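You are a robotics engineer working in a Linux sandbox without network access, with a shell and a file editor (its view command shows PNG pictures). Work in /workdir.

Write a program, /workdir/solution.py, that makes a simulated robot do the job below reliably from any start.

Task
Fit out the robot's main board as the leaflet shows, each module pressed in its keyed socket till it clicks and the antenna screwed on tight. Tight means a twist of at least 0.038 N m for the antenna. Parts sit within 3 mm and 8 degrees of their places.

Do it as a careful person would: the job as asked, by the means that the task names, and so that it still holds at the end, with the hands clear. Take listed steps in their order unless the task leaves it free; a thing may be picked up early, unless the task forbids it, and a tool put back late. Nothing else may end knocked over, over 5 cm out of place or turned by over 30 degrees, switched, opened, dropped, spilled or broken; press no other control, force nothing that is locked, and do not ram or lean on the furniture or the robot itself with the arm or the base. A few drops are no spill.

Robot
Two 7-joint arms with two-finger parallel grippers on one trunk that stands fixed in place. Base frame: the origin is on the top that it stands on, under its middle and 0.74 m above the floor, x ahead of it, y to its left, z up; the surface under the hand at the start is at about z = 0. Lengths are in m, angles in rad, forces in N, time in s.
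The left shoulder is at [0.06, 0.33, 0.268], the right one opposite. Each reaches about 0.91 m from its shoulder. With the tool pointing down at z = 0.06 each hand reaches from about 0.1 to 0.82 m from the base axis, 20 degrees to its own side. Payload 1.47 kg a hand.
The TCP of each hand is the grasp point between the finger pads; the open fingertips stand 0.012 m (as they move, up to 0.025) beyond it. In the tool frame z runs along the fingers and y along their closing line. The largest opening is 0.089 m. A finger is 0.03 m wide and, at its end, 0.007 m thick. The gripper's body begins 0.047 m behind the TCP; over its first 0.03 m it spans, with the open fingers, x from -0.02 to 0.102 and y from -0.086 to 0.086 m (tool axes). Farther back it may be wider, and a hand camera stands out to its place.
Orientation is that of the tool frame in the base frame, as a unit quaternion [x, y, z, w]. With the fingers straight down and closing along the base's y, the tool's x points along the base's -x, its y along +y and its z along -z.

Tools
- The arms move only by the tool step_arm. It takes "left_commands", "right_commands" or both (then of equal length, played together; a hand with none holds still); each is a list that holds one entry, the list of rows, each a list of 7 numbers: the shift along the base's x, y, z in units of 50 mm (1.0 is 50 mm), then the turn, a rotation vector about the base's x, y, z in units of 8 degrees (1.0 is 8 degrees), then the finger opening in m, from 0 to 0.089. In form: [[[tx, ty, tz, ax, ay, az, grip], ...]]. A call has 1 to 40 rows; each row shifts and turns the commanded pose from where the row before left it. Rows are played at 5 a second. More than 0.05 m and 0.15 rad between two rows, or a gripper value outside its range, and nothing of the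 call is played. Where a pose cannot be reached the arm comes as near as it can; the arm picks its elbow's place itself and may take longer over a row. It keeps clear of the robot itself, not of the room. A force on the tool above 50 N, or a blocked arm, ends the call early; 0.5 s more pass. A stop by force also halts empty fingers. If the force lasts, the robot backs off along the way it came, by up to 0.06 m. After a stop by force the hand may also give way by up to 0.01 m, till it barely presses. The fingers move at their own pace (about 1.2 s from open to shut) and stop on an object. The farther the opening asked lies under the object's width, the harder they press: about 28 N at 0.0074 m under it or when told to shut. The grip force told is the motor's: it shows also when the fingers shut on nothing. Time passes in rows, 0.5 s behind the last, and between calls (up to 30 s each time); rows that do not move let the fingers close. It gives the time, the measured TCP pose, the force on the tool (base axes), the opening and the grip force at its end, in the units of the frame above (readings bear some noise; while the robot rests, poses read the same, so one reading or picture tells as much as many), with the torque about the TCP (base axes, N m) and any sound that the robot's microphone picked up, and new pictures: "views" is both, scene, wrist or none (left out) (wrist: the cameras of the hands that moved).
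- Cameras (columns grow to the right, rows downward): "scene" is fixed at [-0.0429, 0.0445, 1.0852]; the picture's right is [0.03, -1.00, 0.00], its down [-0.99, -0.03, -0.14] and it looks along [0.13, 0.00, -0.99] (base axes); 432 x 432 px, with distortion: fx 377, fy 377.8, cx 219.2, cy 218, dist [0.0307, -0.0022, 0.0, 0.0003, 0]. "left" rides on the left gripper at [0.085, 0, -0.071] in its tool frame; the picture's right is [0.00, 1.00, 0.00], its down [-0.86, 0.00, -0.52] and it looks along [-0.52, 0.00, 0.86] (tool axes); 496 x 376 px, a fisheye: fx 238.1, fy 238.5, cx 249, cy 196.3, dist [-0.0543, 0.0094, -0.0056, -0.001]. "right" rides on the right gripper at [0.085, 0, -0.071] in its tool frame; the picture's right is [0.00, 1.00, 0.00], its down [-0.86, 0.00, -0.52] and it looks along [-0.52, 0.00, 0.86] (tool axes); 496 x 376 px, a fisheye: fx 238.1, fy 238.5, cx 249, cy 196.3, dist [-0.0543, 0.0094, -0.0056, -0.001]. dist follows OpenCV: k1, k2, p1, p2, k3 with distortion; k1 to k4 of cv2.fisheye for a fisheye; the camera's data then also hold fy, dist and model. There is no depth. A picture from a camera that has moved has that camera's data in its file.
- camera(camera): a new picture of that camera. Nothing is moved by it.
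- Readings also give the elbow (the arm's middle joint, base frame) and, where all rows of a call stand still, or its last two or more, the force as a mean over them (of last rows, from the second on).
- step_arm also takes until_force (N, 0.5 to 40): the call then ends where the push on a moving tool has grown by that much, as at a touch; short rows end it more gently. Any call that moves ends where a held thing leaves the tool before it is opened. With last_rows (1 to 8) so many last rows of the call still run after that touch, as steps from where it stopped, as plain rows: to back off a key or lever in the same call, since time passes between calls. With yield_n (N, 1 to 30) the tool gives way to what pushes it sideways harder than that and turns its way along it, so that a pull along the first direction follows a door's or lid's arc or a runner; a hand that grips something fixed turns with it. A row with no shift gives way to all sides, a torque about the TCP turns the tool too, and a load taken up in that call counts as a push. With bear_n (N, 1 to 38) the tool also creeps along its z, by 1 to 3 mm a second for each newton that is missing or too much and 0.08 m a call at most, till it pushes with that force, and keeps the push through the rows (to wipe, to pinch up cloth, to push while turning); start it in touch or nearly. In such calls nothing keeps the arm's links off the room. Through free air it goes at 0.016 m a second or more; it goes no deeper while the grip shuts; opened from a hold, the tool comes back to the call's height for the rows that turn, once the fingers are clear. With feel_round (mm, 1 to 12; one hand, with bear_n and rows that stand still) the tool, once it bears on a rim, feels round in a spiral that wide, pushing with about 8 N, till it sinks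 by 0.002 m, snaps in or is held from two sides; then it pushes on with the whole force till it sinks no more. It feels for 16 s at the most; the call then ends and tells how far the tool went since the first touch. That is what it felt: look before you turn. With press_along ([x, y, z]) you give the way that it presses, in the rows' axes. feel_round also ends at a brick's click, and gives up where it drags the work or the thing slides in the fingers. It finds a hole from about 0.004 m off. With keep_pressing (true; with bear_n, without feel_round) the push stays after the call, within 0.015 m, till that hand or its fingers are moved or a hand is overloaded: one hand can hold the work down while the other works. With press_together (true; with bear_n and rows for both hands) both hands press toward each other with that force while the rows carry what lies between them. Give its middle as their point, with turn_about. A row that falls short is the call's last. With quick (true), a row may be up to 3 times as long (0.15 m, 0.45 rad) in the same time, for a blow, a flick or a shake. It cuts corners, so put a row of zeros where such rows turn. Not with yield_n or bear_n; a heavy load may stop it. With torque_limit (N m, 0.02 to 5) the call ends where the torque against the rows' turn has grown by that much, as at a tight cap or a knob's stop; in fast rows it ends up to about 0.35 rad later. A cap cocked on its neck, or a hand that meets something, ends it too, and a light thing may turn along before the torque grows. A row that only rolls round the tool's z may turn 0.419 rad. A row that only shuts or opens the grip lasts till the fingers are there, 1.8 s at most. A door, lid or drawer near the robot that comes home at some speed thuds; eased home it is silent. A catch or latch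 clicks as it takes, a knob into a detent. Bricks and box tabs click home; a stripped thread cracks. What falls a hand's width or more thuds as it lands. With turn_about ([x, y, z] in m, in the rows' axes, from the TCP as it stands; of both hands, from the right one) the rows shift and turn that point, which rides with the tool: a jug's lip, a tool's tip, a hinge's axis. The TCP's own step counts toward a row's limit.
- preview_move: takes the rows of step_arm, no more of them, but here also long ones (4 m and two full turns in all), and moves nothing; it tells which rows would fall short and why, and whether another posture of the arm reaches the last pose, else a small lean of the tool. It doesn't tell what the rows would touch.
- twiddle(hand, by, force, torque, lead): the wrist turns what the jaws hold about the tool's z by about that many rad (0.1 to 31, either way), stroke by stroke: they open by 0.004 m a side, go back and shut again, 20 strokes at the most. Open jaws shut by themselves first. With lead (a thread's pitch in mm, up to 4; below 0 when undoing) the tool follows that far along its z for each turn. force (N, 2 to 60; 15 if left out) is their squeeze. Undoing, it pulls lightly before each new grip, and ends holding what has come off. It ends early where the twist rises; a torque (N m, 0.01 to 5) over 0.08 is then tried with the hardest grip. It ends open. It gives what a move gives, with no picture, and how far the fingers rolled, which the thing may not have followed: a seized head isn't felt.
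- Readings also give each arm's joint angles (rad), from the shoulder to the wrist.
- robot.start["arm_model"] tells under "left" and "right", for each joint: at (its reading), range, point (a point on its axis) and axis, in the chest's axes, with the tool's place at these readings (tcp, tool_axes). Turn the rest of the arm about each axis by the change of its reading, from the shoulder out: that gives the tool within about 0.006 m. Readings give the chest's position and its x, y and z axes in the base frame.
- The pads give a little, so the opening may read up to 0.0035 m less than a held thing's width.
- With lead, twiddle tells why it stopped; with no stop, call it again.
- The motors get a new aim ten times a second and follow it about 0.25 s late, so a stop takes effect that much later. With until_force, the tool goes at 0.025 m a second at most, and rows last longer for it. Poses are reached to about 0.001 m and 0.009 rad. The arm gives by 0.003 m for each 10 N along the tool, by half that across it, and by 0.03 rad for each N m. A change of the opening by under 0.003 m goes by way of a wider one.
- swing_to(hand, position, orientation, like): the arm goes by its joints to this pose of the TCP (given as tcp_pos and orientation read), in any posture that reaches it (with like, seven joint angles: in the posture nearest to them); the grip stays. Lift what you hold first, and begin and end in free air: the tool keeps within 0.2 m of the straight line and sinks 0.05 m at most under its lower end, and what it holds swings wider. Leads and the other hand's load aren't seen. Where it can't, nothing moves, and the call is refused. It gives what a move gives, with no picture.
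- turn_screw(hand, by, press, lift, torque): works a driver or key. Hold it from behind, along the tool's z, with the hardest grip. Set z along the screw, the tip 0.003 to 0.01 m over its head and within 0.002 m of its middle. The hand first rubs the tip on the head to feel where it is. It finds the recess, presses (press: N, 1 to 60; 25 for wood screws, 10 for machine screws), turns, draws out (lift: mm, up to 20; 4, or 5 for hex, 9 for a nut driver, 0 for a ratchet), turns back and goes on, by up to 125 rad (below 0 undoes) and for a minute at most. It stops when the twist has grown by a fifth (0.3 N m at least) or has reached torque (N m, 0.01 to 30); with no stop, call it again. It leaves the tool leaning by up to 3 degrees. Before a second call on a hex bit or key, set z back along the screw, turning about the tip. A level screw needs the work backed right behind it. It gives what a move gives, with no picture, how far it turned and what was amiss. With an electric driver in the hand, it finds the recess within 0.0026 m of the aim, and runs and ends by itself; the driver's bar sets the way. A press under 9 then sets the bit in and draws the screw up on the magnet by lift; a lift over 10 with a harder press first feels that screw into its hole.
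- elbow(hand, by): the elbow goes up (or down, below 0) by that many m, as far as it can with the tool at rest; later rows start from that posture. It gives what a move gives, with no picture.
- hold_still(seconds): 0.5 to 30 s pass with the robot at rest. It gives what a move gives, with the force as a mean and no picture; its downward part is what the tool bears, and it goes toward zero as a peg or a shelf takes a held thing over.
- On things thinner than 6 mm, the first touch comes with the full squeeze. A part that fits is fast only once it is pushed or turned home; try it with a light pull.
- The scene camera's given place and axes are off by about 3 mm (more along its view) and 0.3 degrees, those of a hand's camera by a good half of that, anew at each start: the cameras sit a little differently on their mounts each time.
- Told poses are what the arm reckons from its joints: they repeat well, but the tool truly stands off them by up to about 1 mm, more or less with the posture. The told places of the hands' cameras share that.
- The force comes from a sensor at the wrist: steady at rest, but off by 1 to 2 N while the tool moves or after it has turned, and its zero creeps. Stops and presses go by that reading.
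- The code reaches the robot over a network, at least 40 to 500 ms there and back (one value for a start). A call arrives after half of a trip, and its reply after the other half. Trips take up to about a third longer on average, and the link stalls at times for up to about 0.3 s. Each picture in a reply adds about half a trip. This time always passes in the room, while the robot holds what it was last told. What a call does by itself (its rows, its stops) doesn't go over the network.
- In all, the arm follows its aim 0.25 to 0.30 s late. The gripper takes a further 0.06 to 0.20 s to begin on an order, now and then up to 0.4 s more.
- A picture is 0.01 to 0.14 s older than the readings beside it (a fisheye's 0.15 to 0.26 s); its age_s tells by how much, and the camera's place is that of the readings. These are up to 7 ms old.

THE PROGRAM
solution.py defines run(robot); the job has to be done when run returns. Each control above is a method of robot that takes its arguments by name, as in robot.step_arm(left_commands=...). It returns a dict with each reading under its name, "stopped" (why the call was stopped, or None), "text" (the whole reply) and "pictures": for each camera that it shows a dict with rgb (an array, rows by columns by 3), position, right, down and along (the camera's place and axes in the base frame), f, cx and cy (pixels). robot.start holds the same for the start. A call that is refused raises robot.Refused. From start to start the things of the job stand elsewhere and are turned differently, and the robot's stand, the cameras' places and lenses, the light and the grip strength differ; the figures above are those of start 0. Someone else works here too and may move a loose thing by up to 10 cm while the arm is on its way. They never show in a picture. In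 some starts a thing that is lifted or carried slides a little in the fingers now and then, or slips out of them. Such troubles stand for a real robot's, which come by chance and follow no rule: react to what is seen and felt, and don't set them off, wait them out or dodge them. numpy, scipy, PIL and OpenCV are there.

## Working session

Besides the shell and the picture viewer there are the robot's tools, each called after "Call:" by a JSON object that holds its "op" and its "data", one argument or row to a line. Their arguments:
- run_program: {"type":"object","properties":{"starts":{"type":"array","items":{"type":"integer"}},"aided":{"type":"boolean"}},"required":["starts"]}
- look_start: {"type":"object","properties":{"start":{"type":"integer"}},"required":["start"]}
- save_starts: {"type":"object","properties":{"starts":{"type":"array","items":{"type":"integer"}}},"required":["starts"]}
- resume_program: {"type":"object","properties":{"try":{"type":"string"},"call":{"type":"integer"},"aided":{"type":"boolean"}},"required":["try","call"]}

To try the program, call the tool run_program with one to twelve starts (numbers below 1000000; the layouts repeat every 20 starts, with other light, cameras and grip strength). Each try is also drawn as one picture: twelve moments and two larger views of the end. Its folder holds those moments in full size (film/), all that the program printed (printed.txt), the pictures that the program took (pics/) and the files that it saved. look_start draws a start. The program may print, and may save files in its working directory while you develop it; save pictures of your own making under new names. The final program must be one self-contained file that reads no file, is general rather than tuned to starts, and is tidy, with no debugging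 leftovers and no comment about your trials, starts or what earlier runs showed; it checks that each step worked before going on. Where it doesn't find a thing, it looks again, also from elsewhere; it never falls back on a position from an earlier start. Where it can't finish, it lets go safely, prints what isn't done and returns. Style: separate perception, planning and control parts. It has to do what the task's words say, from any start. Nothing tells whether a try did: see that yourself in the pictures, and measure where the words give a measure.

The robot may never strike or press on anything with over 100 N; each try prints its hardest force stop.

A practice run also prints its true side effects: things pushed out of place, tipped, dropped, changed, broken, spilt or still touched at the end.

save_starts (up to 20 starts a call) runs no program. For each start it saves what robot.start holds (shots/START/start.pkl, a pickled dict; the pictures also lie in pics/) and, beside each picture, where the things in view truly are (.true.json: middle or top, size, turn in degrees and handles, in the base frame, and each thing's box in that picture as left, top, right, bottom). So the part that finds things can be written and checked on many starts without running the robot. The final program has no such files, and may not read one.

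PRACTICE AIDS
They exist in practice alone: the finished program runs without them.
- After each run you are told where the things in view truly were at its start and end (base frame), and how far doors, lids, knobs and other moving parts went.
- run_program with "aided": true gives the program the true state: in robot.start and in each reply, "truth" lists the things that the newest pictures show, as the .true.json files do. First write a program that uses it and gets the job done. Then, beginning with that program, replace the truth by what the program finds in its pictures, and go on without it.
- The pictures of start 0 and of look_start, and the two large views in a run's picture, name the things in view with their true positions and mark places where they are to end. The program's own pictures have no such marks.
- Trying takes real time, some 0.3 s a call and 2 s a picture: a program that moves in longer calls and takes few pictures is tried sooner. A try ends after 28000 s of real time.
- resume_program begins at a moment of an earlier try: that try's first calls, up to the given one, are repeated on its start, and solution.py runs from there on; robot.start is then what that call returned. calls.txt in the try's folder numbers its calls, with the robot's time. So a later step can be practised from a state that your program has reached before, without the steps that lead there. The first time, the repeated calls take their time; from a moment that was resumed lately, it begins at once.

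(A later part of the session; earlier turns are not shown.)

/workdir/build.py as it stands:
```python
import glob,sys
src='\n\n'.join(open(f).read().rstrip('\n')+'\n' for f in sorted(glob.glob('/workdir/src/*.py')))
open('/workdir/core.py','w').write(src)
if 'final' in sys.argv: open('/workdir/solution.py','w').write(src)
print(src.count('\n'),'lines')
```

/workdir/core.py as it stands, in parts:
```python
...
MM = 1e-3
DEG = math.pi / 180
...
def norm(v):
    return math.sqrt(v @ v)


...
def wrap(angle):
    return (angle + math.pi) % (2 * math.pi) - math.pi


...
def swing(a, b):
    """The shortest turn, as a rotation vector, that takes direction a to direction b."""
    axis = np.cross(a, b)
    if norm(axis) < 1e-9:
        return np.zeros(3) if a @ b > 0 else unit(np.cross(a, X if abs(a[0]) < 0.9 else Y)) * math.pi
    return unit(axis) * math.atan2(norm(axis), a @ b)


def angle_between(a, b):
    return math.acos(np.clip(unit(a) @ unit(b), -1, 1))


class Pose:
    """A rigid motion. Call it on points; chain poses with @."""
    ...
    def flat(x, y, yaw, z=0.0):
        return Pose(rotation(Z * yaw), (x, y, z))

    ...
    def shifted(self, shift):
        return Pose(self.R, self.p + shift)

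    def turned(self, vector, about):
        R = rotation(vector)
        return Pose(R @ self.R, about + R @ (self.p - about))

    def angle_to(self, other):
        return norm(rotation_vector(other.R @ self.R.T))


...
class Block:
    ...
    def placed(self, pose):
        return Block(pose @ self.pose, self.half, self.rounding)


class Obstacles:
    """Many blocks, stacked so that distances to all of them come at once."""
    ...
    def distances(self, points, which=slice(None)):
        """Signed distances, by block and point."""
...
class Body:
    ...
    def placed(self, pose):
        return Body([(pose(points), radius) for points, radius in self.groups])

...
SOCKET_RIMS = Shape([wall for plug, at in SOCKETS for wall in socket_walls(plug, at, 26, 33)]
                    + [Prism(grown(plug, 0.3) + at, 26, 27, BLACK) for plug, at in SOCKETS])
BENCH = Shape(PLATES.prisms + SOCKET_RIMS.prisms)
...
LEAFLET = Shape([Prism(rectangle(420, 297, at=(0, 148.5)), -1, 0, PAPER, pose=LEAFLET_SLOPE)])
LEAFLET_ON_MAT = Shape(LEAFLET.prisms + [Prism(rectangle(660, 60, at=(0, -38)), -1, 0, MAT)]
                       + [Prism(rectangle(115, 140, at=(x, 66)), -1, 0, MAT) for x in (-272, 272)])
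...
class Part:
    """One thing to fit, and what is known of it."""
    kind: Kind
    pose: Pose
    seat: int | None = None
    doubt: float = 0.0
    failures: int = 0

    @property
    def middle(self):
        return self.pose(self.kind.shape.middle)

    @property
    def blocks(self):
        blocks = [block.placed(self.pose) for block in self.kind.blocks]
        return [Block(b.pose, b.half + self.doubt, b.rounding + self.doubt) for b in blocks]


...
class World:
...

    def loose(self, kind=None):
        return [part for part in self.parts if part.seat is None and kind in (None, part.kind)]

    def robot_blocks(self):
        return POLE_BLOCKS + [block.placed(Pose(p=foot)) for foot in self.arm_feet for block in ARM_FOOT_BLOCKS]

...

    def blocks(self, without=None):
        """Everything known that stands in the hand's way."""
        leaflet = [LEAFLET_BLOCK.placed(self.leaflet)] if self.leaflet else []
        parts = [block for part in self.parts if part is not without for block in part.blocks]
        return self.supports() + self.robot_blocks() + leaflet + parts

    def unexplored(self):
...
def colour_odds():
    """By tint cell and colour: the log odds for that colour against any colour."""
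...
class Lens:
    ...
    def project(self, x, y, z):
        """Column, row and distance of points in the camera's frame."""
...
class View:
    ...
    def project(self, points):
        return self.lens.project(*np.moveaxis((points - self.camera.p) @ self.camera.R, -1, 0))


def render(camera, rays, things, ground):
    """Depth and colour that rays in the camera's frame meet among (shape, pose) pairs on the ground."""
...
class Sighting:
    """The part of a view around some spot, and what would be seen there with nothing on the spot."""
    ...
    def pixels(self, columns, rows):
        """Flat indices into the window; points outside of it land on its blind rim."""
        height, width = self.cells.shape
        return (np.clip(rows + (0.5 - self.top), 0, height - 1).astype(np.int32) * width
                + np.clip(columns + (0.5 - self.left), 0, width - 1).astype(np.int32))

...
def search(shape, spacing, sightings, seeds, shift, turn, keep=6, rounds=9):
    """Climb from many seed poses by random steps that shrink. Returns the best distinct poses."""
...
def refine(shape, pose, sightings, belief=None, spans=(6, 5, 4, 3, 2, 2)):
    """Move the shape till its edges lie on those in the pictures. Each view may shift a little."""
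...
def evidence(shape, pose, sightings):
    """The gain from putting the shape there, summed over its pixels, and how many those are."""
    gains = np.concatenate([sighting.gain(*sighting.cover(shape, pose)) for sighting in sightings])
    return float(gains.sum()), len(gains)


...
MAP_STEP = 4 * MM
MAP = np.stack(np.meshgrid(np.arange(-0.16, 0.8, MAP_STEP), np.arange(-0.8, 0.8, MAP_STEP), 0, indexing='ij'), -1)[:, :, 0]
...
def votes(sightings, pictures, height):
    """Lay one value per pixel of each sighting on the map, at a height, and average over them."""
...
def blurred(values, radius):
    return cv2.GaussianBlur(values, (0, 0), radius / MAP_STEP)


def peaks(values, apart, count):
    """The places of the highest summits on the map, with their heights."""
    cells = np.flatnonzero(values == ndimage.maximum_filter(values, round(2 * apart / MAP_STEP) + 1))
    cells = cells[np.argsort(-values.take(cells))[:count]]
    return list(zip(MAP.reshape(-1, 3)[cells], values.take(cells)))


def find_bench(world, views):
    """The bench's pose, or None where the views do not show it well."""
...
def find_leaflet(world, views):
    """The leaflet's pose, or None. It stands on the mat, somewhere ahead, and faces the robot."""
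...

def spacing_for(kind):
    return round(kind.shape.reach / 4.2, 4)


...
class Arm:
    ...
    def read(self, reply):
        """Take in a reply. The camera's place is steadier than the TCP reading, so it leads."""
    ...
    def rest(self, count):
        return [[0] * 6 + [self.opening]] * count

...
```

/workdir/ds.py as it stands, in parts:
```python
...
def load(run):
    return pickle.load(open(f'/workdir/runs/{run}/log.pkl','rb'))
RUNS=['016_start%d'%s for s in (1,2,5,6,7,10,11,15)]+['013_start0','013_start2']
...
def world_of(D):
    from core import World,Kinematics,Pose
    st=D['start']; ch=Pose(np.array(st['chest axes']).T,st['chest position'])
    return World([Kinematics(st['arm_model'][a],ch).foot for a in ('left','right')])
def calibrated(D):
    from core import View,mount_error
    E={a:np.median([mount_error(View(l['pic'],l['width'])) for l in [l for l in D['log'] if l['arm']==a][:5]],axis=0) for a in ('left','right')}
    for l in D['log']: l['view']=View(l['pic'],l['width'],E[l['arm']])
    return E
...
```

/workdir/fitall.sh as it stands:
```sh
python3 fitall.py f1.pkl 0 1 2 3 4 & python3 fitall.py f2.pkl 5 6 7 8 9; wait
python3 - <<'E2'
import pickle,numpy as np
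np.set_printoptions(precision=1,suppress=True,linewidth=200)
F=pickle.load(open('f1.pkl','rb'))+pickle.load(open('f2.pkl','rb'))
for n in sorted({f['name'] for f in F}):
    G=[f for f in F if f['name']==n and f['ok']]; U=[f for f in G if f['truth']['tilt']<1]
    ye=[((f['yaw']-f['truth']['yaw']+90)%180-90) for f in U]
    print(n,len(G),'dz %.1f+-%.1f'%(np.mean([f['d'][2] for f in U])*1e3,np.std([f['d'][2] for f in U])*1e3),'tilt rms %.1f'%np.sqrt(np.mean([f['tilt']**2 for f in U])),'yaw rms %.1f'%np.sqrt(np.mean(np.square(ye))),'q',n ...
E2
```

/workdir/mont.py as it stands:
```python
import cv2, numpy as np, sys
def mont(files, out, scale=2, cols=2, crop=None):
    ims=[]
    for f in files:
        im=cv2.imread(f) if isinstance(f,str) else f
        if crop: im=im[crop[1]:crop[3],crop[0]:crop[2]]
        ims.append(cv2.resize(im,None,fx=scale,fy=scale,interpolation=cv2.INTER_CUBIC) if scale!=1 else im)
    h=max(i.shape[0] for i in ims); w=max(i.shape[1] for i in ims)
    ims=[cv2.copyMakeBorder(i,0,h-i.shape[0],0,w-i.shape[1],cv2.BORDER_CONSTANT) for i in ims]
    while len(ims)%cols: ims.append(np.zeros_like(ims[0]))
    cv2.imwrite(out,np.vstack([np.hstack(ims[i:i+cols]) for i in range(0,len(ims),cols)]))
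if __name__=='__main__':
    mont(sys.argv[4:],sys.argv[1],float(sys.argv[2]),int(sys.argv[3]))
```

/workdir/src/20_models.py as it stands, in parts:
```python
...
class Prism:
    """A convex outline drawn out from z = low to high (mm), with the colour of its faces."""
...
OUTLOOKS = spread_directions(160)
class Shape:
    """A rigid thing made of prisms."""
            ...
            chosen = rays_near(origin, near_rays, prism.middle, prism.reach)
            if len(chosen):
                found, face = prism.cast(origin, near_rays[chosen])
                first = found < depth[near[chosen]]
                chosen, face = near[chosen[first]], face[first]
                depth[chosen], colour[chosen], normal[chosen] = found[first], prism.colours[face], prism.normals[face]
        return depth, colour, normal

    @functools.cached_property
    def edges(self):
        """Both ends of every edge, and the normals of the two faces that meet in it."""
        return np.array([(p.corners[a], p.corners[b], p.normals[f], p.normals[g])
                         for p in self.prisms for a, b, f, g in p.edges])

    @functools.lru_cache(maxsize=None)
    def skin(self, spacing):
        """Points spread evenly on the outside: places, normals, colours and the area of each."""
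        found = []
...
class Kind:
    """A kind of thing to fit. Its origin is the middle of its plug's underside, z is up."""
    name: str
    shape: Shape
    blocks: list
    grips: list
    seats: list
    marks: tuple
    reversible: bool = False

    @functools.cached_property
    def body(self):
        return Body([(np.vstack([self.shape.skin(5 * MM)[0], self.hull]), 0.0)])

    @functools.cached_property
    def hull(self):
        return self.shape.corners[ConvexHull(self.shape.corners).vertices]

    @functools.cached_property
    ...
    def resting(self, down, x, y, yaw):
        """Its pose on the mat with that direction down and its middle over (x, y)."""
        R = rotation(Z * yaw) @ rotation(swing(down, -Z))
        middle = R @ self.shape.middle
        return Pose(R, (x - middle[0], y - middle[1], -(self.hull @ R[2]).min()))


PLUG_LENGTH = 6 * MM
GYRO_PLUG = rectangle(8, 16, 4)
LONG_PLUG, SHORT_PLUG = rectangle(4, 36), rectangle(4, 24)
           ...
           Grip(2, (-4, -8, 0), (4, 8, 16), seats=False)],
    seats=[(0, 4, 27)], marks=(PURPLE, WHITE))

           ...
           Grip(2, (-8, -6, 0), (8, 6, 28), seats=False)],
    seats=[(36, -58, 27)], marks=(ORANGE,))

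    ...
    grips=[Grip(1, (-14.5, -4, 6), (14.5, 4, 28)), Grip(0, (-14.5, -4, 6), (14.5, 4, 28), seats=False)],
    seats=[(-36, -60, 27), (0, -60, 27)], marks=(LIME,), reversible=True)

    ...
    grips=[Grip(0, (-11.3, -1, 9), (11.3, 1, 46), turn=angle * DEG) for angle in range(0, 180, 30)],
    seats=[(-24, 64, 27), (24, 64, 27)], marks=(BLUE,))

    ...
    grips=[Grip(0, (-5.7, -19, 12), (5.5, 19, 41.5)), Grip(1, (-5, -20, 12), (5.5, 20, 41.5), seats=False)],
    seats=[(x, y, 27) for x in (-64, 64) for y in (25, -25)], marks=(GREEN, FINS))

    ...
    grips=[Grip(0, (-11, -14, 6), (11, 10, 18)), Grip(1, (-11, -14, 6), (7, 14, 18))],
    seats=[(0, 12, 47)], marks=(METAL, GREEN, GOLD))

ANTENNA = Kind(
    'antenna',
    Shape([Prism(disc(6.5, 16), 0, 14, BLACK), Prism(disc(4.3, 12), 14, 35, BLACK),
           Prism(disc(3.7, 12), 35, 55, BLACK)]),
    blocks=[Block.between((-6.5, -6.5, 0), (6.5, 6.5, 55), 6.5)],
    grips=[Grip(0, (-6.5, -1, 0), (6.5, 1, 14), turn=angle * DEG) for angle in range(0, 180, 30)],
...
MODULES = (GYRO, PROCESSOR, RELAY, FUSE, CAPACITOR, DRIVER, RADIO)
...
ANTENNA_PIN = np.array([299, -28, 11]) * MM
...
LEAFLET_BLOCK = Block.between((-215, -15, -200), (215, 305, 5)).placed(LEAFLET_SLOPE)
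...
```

View /workdir/v/a.png

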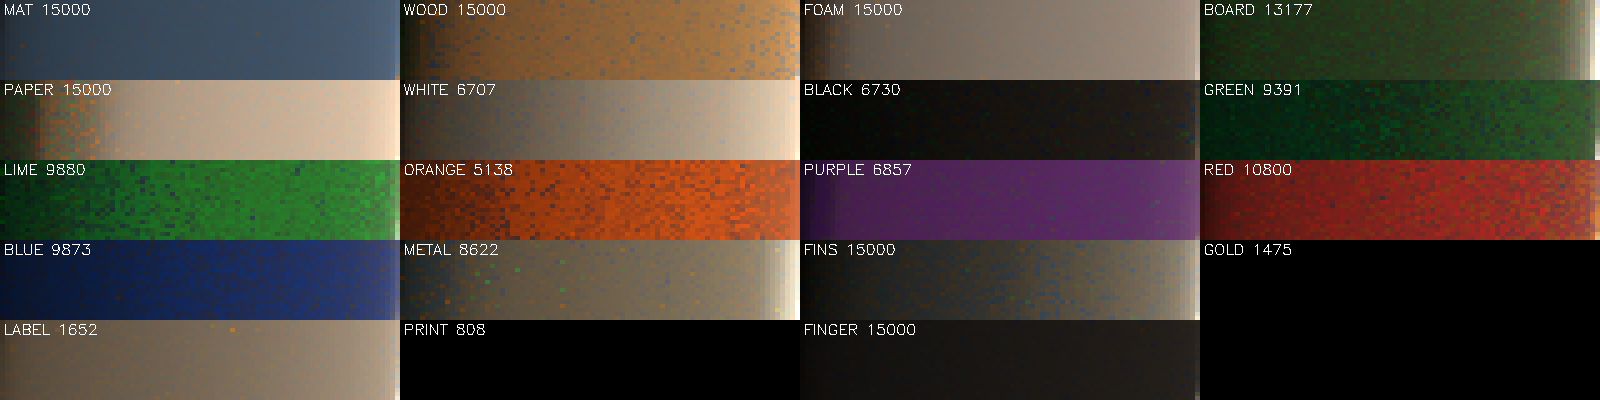

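```bash
cd /workdir
python3 - <<'EOF'
s=open('src/20_models.py').read()
def rep(a,b):
    global s
    assert a in s,a
    s=s.replace(a,b)
rep('''    reversible: bool = False
''','''    reversible: bool = False
    lookalikes: tuple = (Pose.flat(0, 0, math.pi),)
''')
rep('''PLUG_LENGTH = 6 * MM
''','''def quarter_turns(axis, height=0.0):
    return tuple(Pose().turned(axis * angle * DEG, Z * height * MM) for angle in (90, 180, 270))


PLUG_LENGTH = 6 * MM
''')
rep("marks=(ORANGE,))","marks=(ORANGE,), lookalikes=quarter_turns(Z) + quarter_turns(Y, 17))")
rep("marks=(LIME,), reversible=True)","marks=(LIME,), reversible=True,\n    lookalikes=quarter_turns(Y, 17))")
rep("marks=(BLUE,))","marks=(BLUE,), lookalikes=quarter_turns(Z))")
rep("marks=(GREEN, FINS))","marks=(GREEN, FINS),\n    lookalikes=quarter_turns(X, 24))")
rep("marks=(PURPLE, WHITE))","marks=(PURPLE,))")
rep("marks=(METAL, GREEN, GOLD))","marks=(METAL, GREEN, GOLD, LABEL))")
rep('''    @functools.cached_property
    def hull(self):''','''    def same_way(self, pose, other):
        """Whether two poses have it turned the same way, as far as its socket cares."""
        twins = [other, other @ Pose.flat(0, 0, math.pi)] if self.reversible else [other]
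        return any(pose.angle_to(twin) < 25 * DEG for twin in twins)

    @functools.cached_property
    def hull(self):''')
open('src/20_models.py','w').write(s)
s=open('src/34_finding.py').read()
s=s[:s.index('def spacing_for')]+'''def settled(world, kind, pose, without):
    """The pose, lowered or raised onto what bears it; on the open mat, also laid as it would rest."""
    points = pose(kind.body.groups[0][0])
    gaps = Obstacles(world.supports() + world.part_blocks(without)).distances(points).min(axis=1)
    down = min(kind.rests, key=lambda rest: pose.R[2] @ rest)
    if gaps[1:].min() > 2 * MM and angle_between(pose.R @ down, -Z) < 8 * DEG:
        pose = pose.turned(swing(pose.R @ down, -Z), pose(kind.shape.middle))
        gaps = pose(kind.hull)[:, 2]
    return pose.shifted(-Z * (gaps.min() - np.clip(gaps.min(), -MM, MM)))


@dataclass
class Fit:
    """A pose that a part may have, with the evidence for it."""
    pose: Pose
    gain: float
    area: int

    @property
    def quality(self):
        return self.gain / (self.area + 100)


def sightings_of(world, kind, spot, views, without=()):
    things = world.things(without)
    return [Sighting(view, things + view.hand, spot, kind.shape.reach + 0.022) for view in views]


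def fit_part(world, kind, spot, views, without=(), guess=None):
    """The best fit of a part near a spot, and its lead over the best fit that is turned otherwise."""
    sightings = sightings_of(world, kind, spot, views, without)

    def fitted(start):
        pose = settled(world, kind, refine(kind.shape, start, sightings), without)
        return Fit(pose, *evidence(kind.shape, pose, sightings))

    lift = Z * world.height_at(spot)
    seeds = [kind.resting(down, *spot[:2], yaw * DEG).shifted(lift) for down in kind.rests for yaw in range(0, 360, 30)]
    rough = search(kind.shape, round(kind.shape.reach / 4.2, 4), sightings, seeds, (5 * MM,) * 3, (12 * DEG,) * 3, keep=3)
    fits = [fitted(pose) for pose in rough + ([guess] if guess else [])]
    best = max(fits, key=lambda fit: fit.gain)
    if best.quality > 1.5:
        fits += [fitted(best.pose @ turn) for turn in kind.lookalikes]
        best = max(fits, key=lambda fit: fit.gain)
    return best, best.gain - max([fit.gain for fit in fits if not kind.same_way(fit.pose, best.pose)] + [0])


def views_of(spot, sightings, count):
    """The nearest views in which a spot shows."""
    found = []
    for sighting in sightings:
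        columns, rows, distance = sighting.view.project(spot + 0.012 * OUTLOOKS[::16])
        if (distance < sighting.depth.take(sighting.pixels(columns, rows)) + 0.03).mean() > 0.8:
            found.append((distance[0], sighting.view))
    return [view for _, view in sorted(found, key=lambda pair: pair[0])[:count]]


def find_parts(world, views):
    """Add to the world those missing modules that the views show."""
    sightings = [Sighting(view, world.things() + view.hand) for view in views]
    on_table = blurred(votes(sightings, [(s.expected > 0.5) * (s.colour < PAPER) for s in sightings], 0.0), 0.025)
    maps = {}
    for kind in world.missing():
        marked = [np.clip(colour_odds()[:, kind.marks].max(axis=1)[s.cells] - s.expected, 0, 5) * (s.colour < PAPER)
                  for s in sightings]
        maps[kind] = np.max([blurred(votes(sightings, marked, height), 0.005) for height in (0.008, 0.024)], axis=0)
    for spot, strength in peaks(np.max(list(maps.values()), axis=0) * (on_table > 0.45), 0.012, 30):
        spot = spot + Z * 0.016
        if strength < 0.6 or not world.missing():
            break
        if Obstacles(world.robot_blocks() + world.part_blocks()).distances(spot).min() < 0.006:
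            continue
        cell, near = tuple(np.rint((spot - MAP[0, 0]) / MAP_STEP).astype(int)[:2]), views_of(spot, sightings, 4)
        fits = [(fit_part(world, kind, spot, near)[0], kind) for kind in world.missing()
                if maps[kind][cell] > 0.4 * strength and len(near) > 1]
        fit, kind = max(fits, key=lambda pair: pair[0].gain, default=(None, None))
        print('   spot', spot[:2], round(strength, 2), [(k.name[:3], int(f.gain), round(f.quality, 1)) for f, k in fits]) #DEV
        if fit and fit.quality > 2.2:
            world.parts.append(Part(kind, fit.pose, doubt=2 * MM, views=near))
'''
open('src/34_finding.py','w').write(s)
s=open('src/25_world.py').read()
rep('''    failures: int = 0
''','''    failures: int = 0
    views: list = field(default_factory=list)
''')
rep('''    def blocks(self, without=None):
        """Everything known that stands in the hand's way."""
        leaflet = [LEAFLET_BLOCK.placed(self.leaflet)] if self.leaflet else []
        parts = [block for part in self.parts if part is not without for block in part.blocks]
        return self.supports() + self.robot_blocks() + leaflet + parts
''','''    def height_at(self, spot):
        """The height of the mat or the bench at a spot."""
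        supports = Obstacles(self.supports())
        above = np.c_[np.tile(spot[:2], (len(supports.p), 1)), supports.p[:, 0, 2]]
        return (supports.p + supports.half)[np.diag(supports.distances(above)) < 0, 0, 2].max()

    def part_blocks(self, without=()):
        return [block for part in self.parts if part not in without for block in part.blocks]

    def blocks(self, without=()):
        """Everything known that stands in the hand's way."""
        leaflet = [LEAFLET_BLOCK.placed(self.leaflet)] if self.leaflet else []
        return self.supports() + self.robot_blocks() + leaflet + self.part_blocks(without)
''')
rep('''    def loose(self''','''    def missing(self):
        """The kinds of module of which not all have been found."""
        return [kind for kind in MODULES if sum(part.kind is kind for part in self.parts) < len(kind.seats)]

    def loose(self''')
open('src/25_world.py','w').write(s)
EOF
python3 build.py; cat > t7.py <<'EOF'
from ds import *
from core import *
import time,sys
np.set_printoptions(precision=3,suppress=True,linewidth=220)
for ri in map(int,sys.argv[1:]):
    r=RUNS[ri]; D=load(r); W=world_of(D); E=calibrated(D)
    vs=[l['view'] for l in D['log'] if l['tag'] in('rise','high','survey')]
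    W.bench=find_bench(W,vs[:5]); W.leaflet=find_leaflet(W,vs[:5]); t0=time.time()
    W.parts.append(Part(ANTENNA,W.bench@Pose(p=ANTENNA_PIN)))
    find_parts(W,vs)
    print(r,'t %.0f'%(time.time()-t0),'missing',[k.name for k in W.missing()])
    for p in W.parts[1:]:
        t=min([t for t in D['truth'] if t['name']==p.kind.name],key=lambda t:norm(p.middle-t['centre']))
        tilt=angle_between(p.pose.R[:,2],Z)/DEG; d=norm(p.middle-t['centre']); ye=abs(wrap((p.pose.yaw-t['yaw']*DEG)*(2 if p.kind.reversible else 1)))/DEG
        if d>0.004 or abs(tilt-t['tilt'])>8 or (tilt<45 and ye>10): print('  OFF',p.kind.name,p.middle,'d %.1f tilt %.0f/%.0f yawerr %.0f'%(d/MM,tilt,t['tilt'],ye))
EOF
(python3 t7.py 0 1 2 3 > o1.txt &  python3 t7.py 4 5 6 7 > o2.txt; wait); head -24 o1.txt; cat o1.txt o2.txt | grep -v spot
```

```text
1522 lines
   spot [0.428 0.108] 4.88 [('fus', 7097, 4.7)]
   spot [ 0.428 -0.176] 4.8 [('pro', 43747, 5.3)]
   spot [0.416 0.584] 4.8 [('dri', 3590, 2.6), ('rad', 2556, 3.7)]
   spot [0.272 0.588] 4.75 [('dri', 3816, 2.6), ('rad', 2675, 3.8)]
   spot [0.22  0.264] 4.73 [('fus', 6013, 3.6), ('dri', 12891, 3.9), ('rad', 3473, 2.2)]
   spot [0.508 0.588] 4.72 [('dri', 2647, 2.4), ('rad', 1791, 3.5)]
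   spot [0.316 0.584] 4.71 [('rad', 1978, 3.3)]
   spot [0.448 0.592] 4.71 []
   spot [0.22  0.588] 4.67 []
   spot [0.628 0.588] 4.67 []
   spot [0.588 0.588] 4.66 []
   spot [ 0.32  -0.688] 4.61 []
   spot [ 0.792 -0.228] 4.6 []
   spot [ 0.772 -0.228] 4.59 []
   spot [ 0.28 -0.44] 4.55 [('rel', 5297, 4.4)]
   spot [ 0.288 -0.692] 4.54 []
   spot [0.54  0.592] 4.52 []
   spot [0.076 0.592] 4.49 []
   spot [0.468 0.284] 4.48 [('fus', 3549, 4.6)]
   spot [0.796 0.532] 4.48 []
   spot [0.776 0.296] 4.48 []
   spot [0.776 0.328] 4.47 []
   spot [0.776 0.52 ] 4.46 []
   spot [ 0.42  -0.688] 4.45 []
016_start1 t 11 missing ['gyro module', 'capacitor']
  OFF driver card [0.41  0.601 0.021] d 394.2 tilt 85/92 yawerr 91
  OFF driver card [0.277 0.604 0.02 ] d 356.2 tilt 19/92 yawerr 62
  OFF driver card [0.486 0.598 0.024] d 431.4 tilt 23/92 yawerr 97
  OFF radio module [0.32  0.601 0.015] d 846.0 tilt 62/137 yawerr 99
016_start2 t 8 missing ['gyro module', 'relay', 'fuse', 'capacitor']
  OFF driver card [0.266 0.642 0.027] d 299.7 tilt 40/0 yawerr 106
  OFF radio module [0.36  0.646 0.015] d 1068.0 tilt 56/0 yawerr 115
  OFF driver card [-0.166  0.159  0.02 ] d 246.8 tilt 151/0 yawerr 39
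  OFF driver card [ 0.373 -0.649  0.025] d 715.2 tilt 99/0 yawerr 43
  OFF driver card [-0.162  0.203  0.021] d 245.4 tilt 153/0 yawerr 32
016_start5 t 12 missing ['gyro module', 'capacitor']
  OFF driver card [0.413 0.596 0.026] d 280.1 tilt 167/0 yawerr 78
  OFF driver card [0.46  0.595 0.024] d 297.3 tilt 20/0 yawerr 41
  OFF driver card [0.334 0.603 0.021] d 272.1 tilt 98/0 yawerr 60
  OFF relay [ 0.425 -0.244  0.015] d 1.3 tilt 19/0 yawerr 4
  OFF driver card [ 0.734 -0.253  0.023] d 565.3 tilt 86/0 yawerr 65
  OFF radio module [0.547 0.597 0.017] d 1080.7 tilt 55/0 yawerr 71
016_start6 t 11 missing ['gyro module', 'capacitor']
  OFF driver card [0.319 0.602 0.024] d 345.3 tilt 147/0 yawerr 158
  OFF driver card [ 0.317 -0.692  0.024] d 800.1 tilt 100/0 yawerr 48
  OFF driver card [0.47  0.606 0.021] d 437.6 tilt 166/0 yawerr 172
  OFF driver card [ 0.793 -0.356  0.017] d 734.8 tilt 135/0 yawerr 166
  OFF radio module [0.786 0.242 0.017] d 468.3 tilt 63/0 yawerr 35
016_start7 t 10 missing ['gyro module', 'fuse', 'capacitor']
  OFF driver card [0.388 0.596 0.023] d 277.6 tilt 80/0 yawerr 33
  OFF driver card [0.257 0.601 0.022] d 339.5 tilt 87/0 yawerr 10
  OFF radio module [0.546 0.598 0.019] d 789.3 tilt 62/137 yawerr 85
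016_start10 t 9 missing ['gyro module', 'capacitor']
  OFF driver card [0.306 0.598 0.022] d 442.0 tilt 86/9 yawerr 60
  OFF relay [ 0.291 -0.167  0.013] d 4.4 tilt 66/0 yawerr 89
  OFF driver card [ 0.304 -0.697  0.023] d 705.7 tilt 17/0 yawerr 59
  OFF driver card [ 0.261 -0.694  0.037] d 689.8 tilt 22/0 yawerr 69
  OFF driver card [0.412 0.604 0.02 ] d 487.1 tilt 179/9 yawerr 151
  OFF radio module [0.351 0.59  0.02 ] d 993.9 tilt 73/0 yawerr 108
016_start11 t 11 missing ['gyro module', 'capacitor']
  OFF driver card [0.392 0.595 0.025] d 284.8 tilt 169/0 yawerr 70
  OFF driver card [0.27  0.603 0.021] d 334.0 tilt 84/0 yawerr 45
  OFF driver card [ 0.249 -0.689  0.024] d 872.8 tilt 77/0 yawerr 73
  OFF driver card [ 0.79  -0.412  0.023] d 659.0 tilt 73/0 yawerr 24
  OFF radio module [ 0.772 -0.453  0.021] d 311.4 tilt 101/0 yawerr 56
016_start15 t 9 missing ['gyro module', 'capacitor']
  OFF driver card [0.341 0.559 0.021] d 308.6 tilt 19/9 yawerr 82
  OFF driver card [ 0.292 -0.758  0.02 ] d 674.0 tilt 93/0 yawerr 143
  OFF driver card [0.283 0.548 0.024] d 304.6 tilt 21/9 yawerr 65
  OFF driver card [ 0.231 -0.74   0.027] d 643.3 tilt 39/0 yawerr 176
  OFF radio module [ 0.092 -0.753  0.012] d 350.2 tilt 56/0 yawerr 21
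  OFF fuse [ 0.113 -0.109  0.015] d 426.4 tilt 27/0 yawerr 137
```

```bash
cd /workdir; cat > ed.py <<'EOF'
class F:
    def __init__(s,name):
        import glob; s.p=glob.glob('/workdir/src/%s*.py'%name)[0]; s.t=open(s.p).read()
    def rep(s,a,b,n=1):
        assert s.t.count(a)>=1,('missing',a[:80]); assert n==0 or s.t.count(a)==n,('count',s.t.count(a),a[:80]); s.t=s.t.replace(a,b); open(s.p,'w').write(s.t); return s
    def between(s,a,b,new):
        i=s.t.index(a); j=s.t.index(b,i+1) if b else len(s.t); s.t=s.t[:i]+new+s.t[j:]; open(s.p,'w').write(s.t); return s
    def add(s,new): s.t+=new; open(s.p,'w').write(s.t); return s
EOF
python3 - <<'EOF'
from ed import F
F('30').between('def render(','    for shape, pose in things:','''def render(camera, rays, things):
    """The depth and colour that rays in the camera's frame meet among (shape, pose) pairs."""
    depth, colour = np.full(len(rays), 10.0), np.full(len(rays), UNKNOWN)
''').rep(", reach=0.0, ground=MAT):",", reach=0.0):").rep("things, ground)","things)")
F('25').rep('''    def things(self, without=()):
        """Everything known that a camera may see, as (shape, pose) pairs."""
        fixed = [(self.robot_shape, Pose()), (BENCH, self.bench), (LEAFLET, self.leaflet)]
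''','''    def things(self, without=()):
        """Everything known that a camera may see, as (shape, pose) pairs."""
        fixed = [(self.table, Pose()), (self.robot_shape, Pose()), (BENCH, self.bench), (LEAFLET, self.leaflet)]
''').rep("for shape, pose in fixed + parts if pose]","for shape, pose in fixed + parts if shape and pose]").rep("    bench: Pose | None = None\n","    table: Shape | None = None\n    bench: Pose | None = None\n")
f=F('34').rep(", 0.06, ground=UNKNOWN)",", 0.06)").rep("view.hand, ground=UNKNOWN)","view.hand)")
f.rep('''def find_bench(''','''def find_table(world, views):
    """The table top: the outline round all the mat that has been seen, a little inside its edge."""
    sightings = [Sighting(view, [(world.robot_shape, Pose())] + view.hand) for view in views]
    mat = blurred(votes(sightings, [colour_odds()[sighting.cells, MAT] > 0.5 for sighting in sightings], 0), 0.008)
    patches, _ = ndimage.label(ndimage.binary_erosion(mat > 0.7, iterations=2))
    points = MAP[patches == 1 + np.argmax(np.bincount(patches.ravel(), minlength=2)[1:])]
    points = np.vstack([points, world.table.corners] if world.table else [points])[:, :2] / MM
    outline = cv2.approxPolyDP(points[ConvexHull(points).vertices].astype(np.float32), 8, True)[:, 0]
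    return Shape([Prism(outline[ConvexHull(outline).vertices], -10, 0, MAT)])


def find_bench(''')
f.rep('''    sightings = [Sighting(view, world.things() + view.hand) for view in views]
    seeds = [Pose.flat(x, y,''','''    things = [thing for thing in world.things() if thing[0] is not world.table]
    sightings = [Sighting(view, things + view.hand) for view in views]
    seeds = [Pose.flat(x, y,''')
f.rep('''    on_table = blurred(votes(sightings, [(s.expected > 0.5) * (s.colour < PAPER) for s in sightings], 0.0), 0.025)
''','').rep(" * (on_table > 0.45)","")
EOF
python3 build.py; sed -i 's/W.bench=find_bench(W,vs\[:5\])/W.table=find_table(W,vs[:5]); W.bench=find_bench(W,vs[:5])/; s/t0=time.time()$/t0=time.time(); W.table=find_table(W,vs); print(W.table.corners[:len(W.table.corners)\/\/2,:2].round(2).tolist())/' t7.py
(python3 t7.py 0 1 2 3 > o1.txt &  python3 t7.py 4 5 6 7 > o2.txt; wait); head -24 o1.txt; cat o1.txt o2.txt | grep -v spot
```

```text
1533 lines
[[0.76, 0.57], [-0.01, 0.58], [0.01, -0.26], [0.06, -0.62], [0.08, -0.66], [0.11, -0.68], [0.76, -0.67]]
   spot [0.428 0.108] 4.88 [('fus', 7097, 4.7)]
   spot [ 0.428 -0.176] 4.8 [('pro', 43747, 5.3)]
   spot [0.22  0.264] 4.73 [('fus', 6013, 3.6), ('dri', 12891, 3.9), ('rad', 3473, 2.2)]
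   spot [0.604 0.236] 4.64 []
   spot [ 0.28 -0.44] 4.55 [('rel', 5297, 4.4)]
   spot [ 0.684 -0.164] 4.5 [('dri', 2273, 2.2), ('rad', 1668, 3.0)]
   spot [0.468 0.284] 4.48 [('fus', 3549, 4.6), ('dri', -639, -0.4), ('rad', 1452, 1.2)]
   spot [ 0.708 -0.156] 4.42 [('dri', 19, 0.1), ('rad', -262, -1.3)]
   spot [0.36  0.064] 4.22 [('dri', 8361, 3.3), ('rad', 4528, 2.5)]
   spot [ 0.552 -0.232] 4.12 [('cap', 8006, 3.4)]
   spot [ 0.204 -0.236] 4.02 [('dri', 951, 0.4), ('rad', 7054, 3.8)]
   spot [ 0.288 -0.188] 3.99 [('gyr', 5421, 4.0)]
   spot [0.248 0.176] 3.99 [('dri', 7686, 2.9)]
   spot [0.316 0.068] 3.95 []
   spot [ 0.136 -0.168] 3.65 [('cap', 5711, 3.4)]
016_start1 t 14 missing []
  OFF driver card [ 0.669 -0.16   0.024] d 382.8 tilt 68/0 yawerr 4
[[0.67, -0.63], [0.66, 0.61], [0.6, 0.62], [0.12, 0.63], [-0.13, 0.42], [-0.14, -0.36], [0.1, -0.63]]
[[0.76, 0.57], [-0.01, 0.58], [0.01, -0.26], [0.06, -0.62], [0.08, -0.66], [0.11, -0.68], [0.76, -0.67]]
016_start1 t 14 missing []
  OFF driver card [ 0.669 -0.16   0.024] d 382.8 tilt 68/0 yawerr 4
[[0.67, -0.63], [0.66, 0.61], [0.6, 0.62], [0.12, 0.63], [-0.13, 0.42], [-0.14, -0.36], [0.1, -0.63]]
[[0.78, -0.46], [0.76, 0.58], [0.16, 0.58], [-0.03, 0.56], [-0.04, 0.18], [-0.03, -0.29], [0.03, -0.67], [0.77, -0.67]]
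016_start7 t 13 missing []
  OFF driver card [ 0.672 -0.171  0.011] d 420.2 tilt 101/0 yawerr 24
  OFF radio module [ 0.595 -0.183  0.018] d 259.8 tilt 61/137 yawerr 157
[[0.03, -0.68], [0.45, -0.68], [0.71, -0.67], [0.72, 0.57], [0.12, 0.58], [-0.05, 0.58], [-0.05, -0.29]]
016_start10 t 12 missing []
  OFF relay [ 0.291 -0.167  0.013] d 4.4 tilt 66/0 yawerr 89
  OFF radio module [ 0.594 -0.293  0.016] d 375.0 tilt 41/0 yawerr 44
  OFF driver card [0.619 0.111 0.024] d 425.3 tilt 63/0 yawerr 58
[[0.03, -0.67], [0.76, -0.67], [0.76, 0.57], [0.14, 0.58], [-0.04, 0.56], [-0.03, -0.29]]
016_start11 t 13 missing ['gyro module']
  OFF driver card [ 0.644 -0.234  0.024] d 432.8 tilt 100/0 yawerr 7
[[-0.09, -0.35], [-0.08, -0.72], [0.71, -0.71], [0.72, 0.53], [0.13, 0.53], [0.02, 0.21]]
016_start15 t 13 missing []
  OFF fuse [0.276 0.284 0.014] d 1.9 tilt 29/0 yawerr 9Traceback (most recent call last):
  File "/workdir/t7.py", line 9, in <module>
    W.parts.append(Part(ANTENNA,W.bench@Pose(p=ANTENNA_PIN)))
                                ~~~~~~~^~~~~~~~~~~~~~~~~~~~
TypeError: unsupported operand type(s) for @: 'NoneType' and 'Pose'
```

```bash
cd /workdir; python3 - <<'EOF'
from ed import F
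f=F('34')
f.rep('''    gain, area, pose = max((evidence(SOCKET_RIMS, pose, sightings) + (pose,) for pose in poses), key=lambda fit: fit[0])
    return pose if area > 800 and gain > 2 * area else None
''','''    fit = max((Fit(pose, *evidence(BENCH, pose, sightings)) for pose in poses), key=lambda fit: fit.gain)
    print('bench', fit.quality, fit.area) #DEV
    return fit.pose if fit.area > 20000 and fit.quality > 1 else None
''')
f.rep('''    things = [thing for thing in world.things() if thing[0] is not world.table]
    sightings = [Sighting(view, things + view.hand) for view in views]
''','''    sightings = [Sighting(view, world.things() + view.hand) for view in views]
''')
f.rep('''    gain, area = evidence(LEAFLET_ON_MAT, pose, sightings)
    return pose if area > 20000 and gain > 0.6 * area else None
''','''    fit = Fit(pose, *evidence(LEAFLET_ON_MAT, pose, sightings))
    print('leaflet', fit.quality, fit.area) #DEV
    return pose if fit.area > 20000 and fit.quality > 0.8 else None
''')
f.rep("Obstacles(world.robot_blocks() + world.part_blocks()).distances(spot).min() < 0.006","Obstacles(world.furniture() + world.part_blocks()).distances(spot).min() < 0.006")
i=f.t.index('@dataclass\nclass Fit'); j=f.t.index('def sightings_of'); fit=f.t[i:j]
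f.rep(fit,''); F('32').add('\n\n'+fit.rstrip()+'\n')
F('25').between('    def blocks(self, without','    def unexplored','''    def furniture(self):
        return self.robot_blocks() + ([LEAFLET_BLOCK.placed(self.leaflet)] if self.leaflet else [])

    def blocks(self, without=()):
        """Everything known that stands in the hand's way."""
        return self.supports() + self.furniture() + self.part_blocks(without)

''')
EOF
python3 build.py; sed -i 's/W.table=find_table(W,vs\[:5\]); //; s/; print(W.table.*$//' t7.py
(python3 t7.py 0 1 2 3 > o1.txt &  python3 t7.py 4 5 6 7 > o2.txt; wait); cat o1.txt o2.txt | grep -v spot; grep -A22 -m2 leaflet o1.txt | tail -22
```

```text
1536 lines
bench 1.8682983607964299 116420
leaflet 1.8211342467989098 174528
016_start1 t 15 missing []
bench 1.8576844541880109 80523
leaflet 1.7582138856517109 198976
016_start2 t 19 missing ['relay', 'capacitor', 'driver card']
  OFF capacitor [ 0.354 -0.129  0.022] d 1.2 tilt 0/0 yawerr 176
bench 2.004083063049046 83454
leaflet 1.7974263596565523 188808
016_start5 t 13 missing ['gyro module']
  OFF relay [ 0.425 -0.244  0.015] d 1.3 tilt 19/0 yawerr 4
bench 1.9026333698153448 124619
leaflet 1.8594300850053085 146832
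016_start6 t 13 missing []
bench 1.9751640965256698 121132
leaflet 1.682503155043816 176205
016_start7 t 17 missing ['driver card']
bench 1.9303129455749228 90373
leaflet 1.7602028518814898 207342
016_start10 t 14 missing []
  OFF relay [ 0.291 -0.167  0.013] d 4.4 tilt 66/0 yawerr 89
bench 1.8459360837663308 120378
leaflet 1.8004658713912614 141570
016_start11 t 17 missing ['gyro module']
bench 1.972694480824027 112906
leaflet 1.6481477625868748 219037
016_start15 t 12 missing []
  OFF fuse [0.276 0.284 0.014] d 1.9 tilt 29/0 yawerr 9
   spot [ 0.316 -0.264] 4.73 [('pro', 44752, 5.3)]
   spot [0.116 0.188] 4.69 [('fus', 7594, 4.4), ('dri', -892, -0.3), ('rad', 845, 0.5)]
   spot [0.08  0.008] 4.53 [('dri', 10048, 3.7), ('rad', 3204, 2.0)]
   spot [ 0.172 -0.412] 4.46 []
   spot [ 0.22  -0.416] 4.37 [('dri', -2002, -0.6), ('rad', 6352, 4.0)]
   spot [0.236 0.116] 4.35 [('dri', 18578, 3.7)]
   spot [0.168 0.112] 4.26 [('fus', 4371, 3.0), ('dri', -8812, -1.9)]
   spot [ 0.352 -0.128] 4.23 [('cap', 9165, 3.7)]
   spot [0.076 0.172] 4.13 [('dri', 8582, 3.7)]
   spot [0.012 0.108] 3.92 [('gyr', 2540, 3.2)]
   spot [ 0.016 -0.256] 3.92 []
   spot [0.14  0.004] 3.2 [('dri', 1139, 0.6)]
   spot [0.144 0.028] 3.18 [('dri', -1014, -0.5)]
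   spot [ 0.26  -0.076] 2.44 [('dri', -1810, -2.2)]
   spot [ 0.188 -0.068] 1.82 [('dri', -3895, -2.9)]
   spot [0.136 0.096] 1.58 [('dri', -18524, -4.7)]
   spot [ 0.328 -0.004] 1.1 [('dri', -4437, -2.3)]
   spot [0.308 0.036] 1.06 [('dri', -4202, -2.7)]
   spot [ 0.132 -0.092] 1.01 [('dri', -16662, -4.8)]
   spot [0.156 0.224] 0.98 [('dri', -10075, -2.6)]
   spot [0.228 0.008] 0.95 [('dri', -3699, -1.7)]
   spot [ 0.156 -0.144] 0.91 [('dri', -11461, -3.1)]
```

```bash
cd /workdir; sed -i 's/marks=(PURPLE,))/marks=(PURPLE, WHITE))/' src/20_models.py; python3 build.py; (python3 t7.py 2 1 > o1.txt &  python3 t7.py 4 6 > o2.txt; wait); head -22 o1.txt; cat o2.txt;  python3 -c "
from ds import *
for r in (2,4,6,1):
    print(RUNS[r],[(t['name'][:3],t['centre'],t['tilt']) for t in load(RUNS[r])['truth'] if t['name'][:3] in (('gyr',) if r in (2,6) else ('dri',))])"
```

```text
1536 lines
bench 2.004083063049046 83454
leaflet 1.7974263596565523 188808
   spot [ 0.188 -0.356] 4.75 [('pro', 30032, 5.1)]
   spot [ 0.424 -0.244] 4.69 [('rel', 7868, 4.5)]
   spot [ 0.236 -0.492] 4.6 [('cap', 4996, 3.7)]
   spot [0.408 0.18 ] 4.47 [('fus', 5252, 4.5), ('dri', -2450, -1.0), ('rad', 1775, 1.2)]
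   spot [0.408 0.284] 4.41 [('gyr', 1904, 2.0), ('dri', 7358, 4.0), ('rad', 2601, 1.9)]
   spot [0.124 0.192] 4.35 [('fus', 4185, 4.5), ('dri', -1612, -1.0), ('rad', 1168, 1.0)]
   spot [ 0.356 -0.472] 4.25 [('gyr', 1222, 1.9), ('dri', 1089, 0.7), ('rad', 3797, 3.6)]
   spot [0.324 0.332] 4.22 [('gyr', 1636, 1.9), ('dri', 6902, 3.9)]
   spot [0.268 0.072] 4.19 [('dri', 5620, 2.7)]
   spot [0.088 0.   ] 4.15 [('dri', 3886, 3.7)]
   spot [ 0.304 -0.448] 3.89 [('cap', 5399, 3.2)]
   spot [ 0.192 -0.016] 3.25 [('gyr', 12, 0.0)]
   spot [ 0.192 -0.044] 3.2 [('gyr', 50, 0.1)]
   spot [ 0.192 -0.08 ] 3.17 [('gyr', 257, 0.3)]
   spot [ 0.224 -0.168] 3.01 [('gyr', 3506, 3.2)]
016_start5 t 15 missing []
  OFF relay [ 0.425 -0.244  0.015] d 1.3 tilt 19/0 yawerr 4
bench 1.8576844541880109 80523
leaflet 1.7582138856517109 198976
   spot [ 0.316 -0.264] 4.73 [('pro', 44752, 5.3)]
bench 1.9751640965256698 121132
leaflet 1.682503155043816 176205
   spot [0.44  0.224] 4.72 [('fus', 6176, 3.0), ('dri', 16837, 4.1), ('rad', 4069, 2.2)]
   spot [ 0.356 -0.452] 4.69 [('pro', 11377, 3.8)]
   spot [0.464 0.332] 4.66 [('gyr', 2694, 3.1), ('dri', 9748, 4.2), ('rad', 4574, 3.0)]
   spot [ 0.436 -0.26 ] 4.57 [('rel', 14126, 5.0)]
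   spot [0.228 0.324] 4.45 [('fus', 4515, 4.4), ('dri', -3659, -1.4), ('rad', 1082, 0.8)]
   spot [0.188 0.08 ] 4.3 [('gyr', 3711, 4.3)]
   spot [0.092 0.128] 4.28 [('fus', 1414, 2.2), ('dri', 4547, 3.7), ('rad', 1722, 2.2)]
   spot [0.312 0.06 ] 4.04 [('fus', 3391, 3.8), ('dri', -1849, -0.8), ('rad', 839, 0.6)]
   spot [ 0.332 -0.164] 3.83 [('dri', -1140, -0.3), ('rad', 9652, 3.8)]
   spot [ 0.468 -0.104] 3.54 [('cap', 9807, 3.7)]
   spot [ 0.04 -0.48] 3.45 []
   spot [ 0.244 -0.044] 3.24 [('dri', -3894, -1.9)]
   spot [ 0.244 -0.072] 3.18 [('dri', -1545, -0.8)]
   spot [ 0.184 -0.132] 2.91 [('cap', 5730, 3.0)]
   spot [ 0.372 -0.044] 1.27 [('dri', -5272, -2.1)]
   spot [ 0.252 -0.304] 1.22 [('dri', -16426, -3.9)]
   spot [ 0.252 -0.372] 1.18 [('dri', -12462, -4.1)]
   spot [ 0.252 -0.332] 1.08 [('dri', -11630, -3.4)]
   spot [0.36  0.052] 1.08 [('dri', -5900, -3.5)]
016_start7 t 18 missing ['driver card']
bench 1.8459360837663308 120378
leaflet 1.8004658713912614 141570
   spot [ 0.412 -0.272] 4.79 [('pro', 50502, 5.3)]
   spot [ 0.32  -0.156] 4.71 [('cap', 21615, 5.3)]
   spot [ 0.268 -0.46 ] 4.7 [('rel', 4691, 4.5)]
   spot [ 0.484 -0.076] 4.59 [('fus', 6246, 4.8), ('dri', -2567, -1.0), ('rad', 1458, 0.8)]
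   spot [0.44 0.32] 4.53 [('gyr', 2600, 2.7), ('dri', 8270, 4.1), ('rad', 3648, 2.4)]
   spot [0.476 0.104] 4.52 [('fus', 4903, 4.5), ('dri', -41, -0.0), ('rad', 1552, 1.2)]
   spot [ 0.48  -0.344] 4.48 [('gyr', 2616, 2.3), ('dri', -4021, -1.4), ('rad', 7670, 3.8)]
   spot [0.144 0.216] 4.43 [('dri', 8886, 4.3)]
   spot [0.096 0.22 ] 4.3 [('dri', 7069, 3.6)]
   spot [0.464 0.164] 4.23 [('gyr', 2066, 1.9), ('dri', 8153, 4.0)]
   spot [ 0.136 -0.216] 3.95 [('cap', 4533, 3.5)]
   spot [ 0.04 -0.48] 3.48 []
   spot [ 0.04  -0.504] 3.45 []
   spot [0.356 0.068] 3.38 [('gyr', 2530, 3.0)]
016_start11 t 15 missing []
016_start5 [('gyr', [0.227, -0.169, 0.008], 90)]
016_start7 [('dri', [0.089, 0.132, 0.021], 0), ('dri', [0.434, 0.217, 0.006], 90), ('dri', [0.457, 0.327, 0.021], 0), ('dri', [0.462, 0.193, 0.021], 0)]
016_start11 [('gyr', [0.359, 0.066, 0.008], 66)]
016_start2 [('dri', [0.228, 0.12, 0.011], 83), ('dri', [0.352, 0.355, 0.021], 0), ('dri', [0.084, 0.005, 0.021], 0), ('dri', [0.081, 0.166, 0.021], 0)]
```

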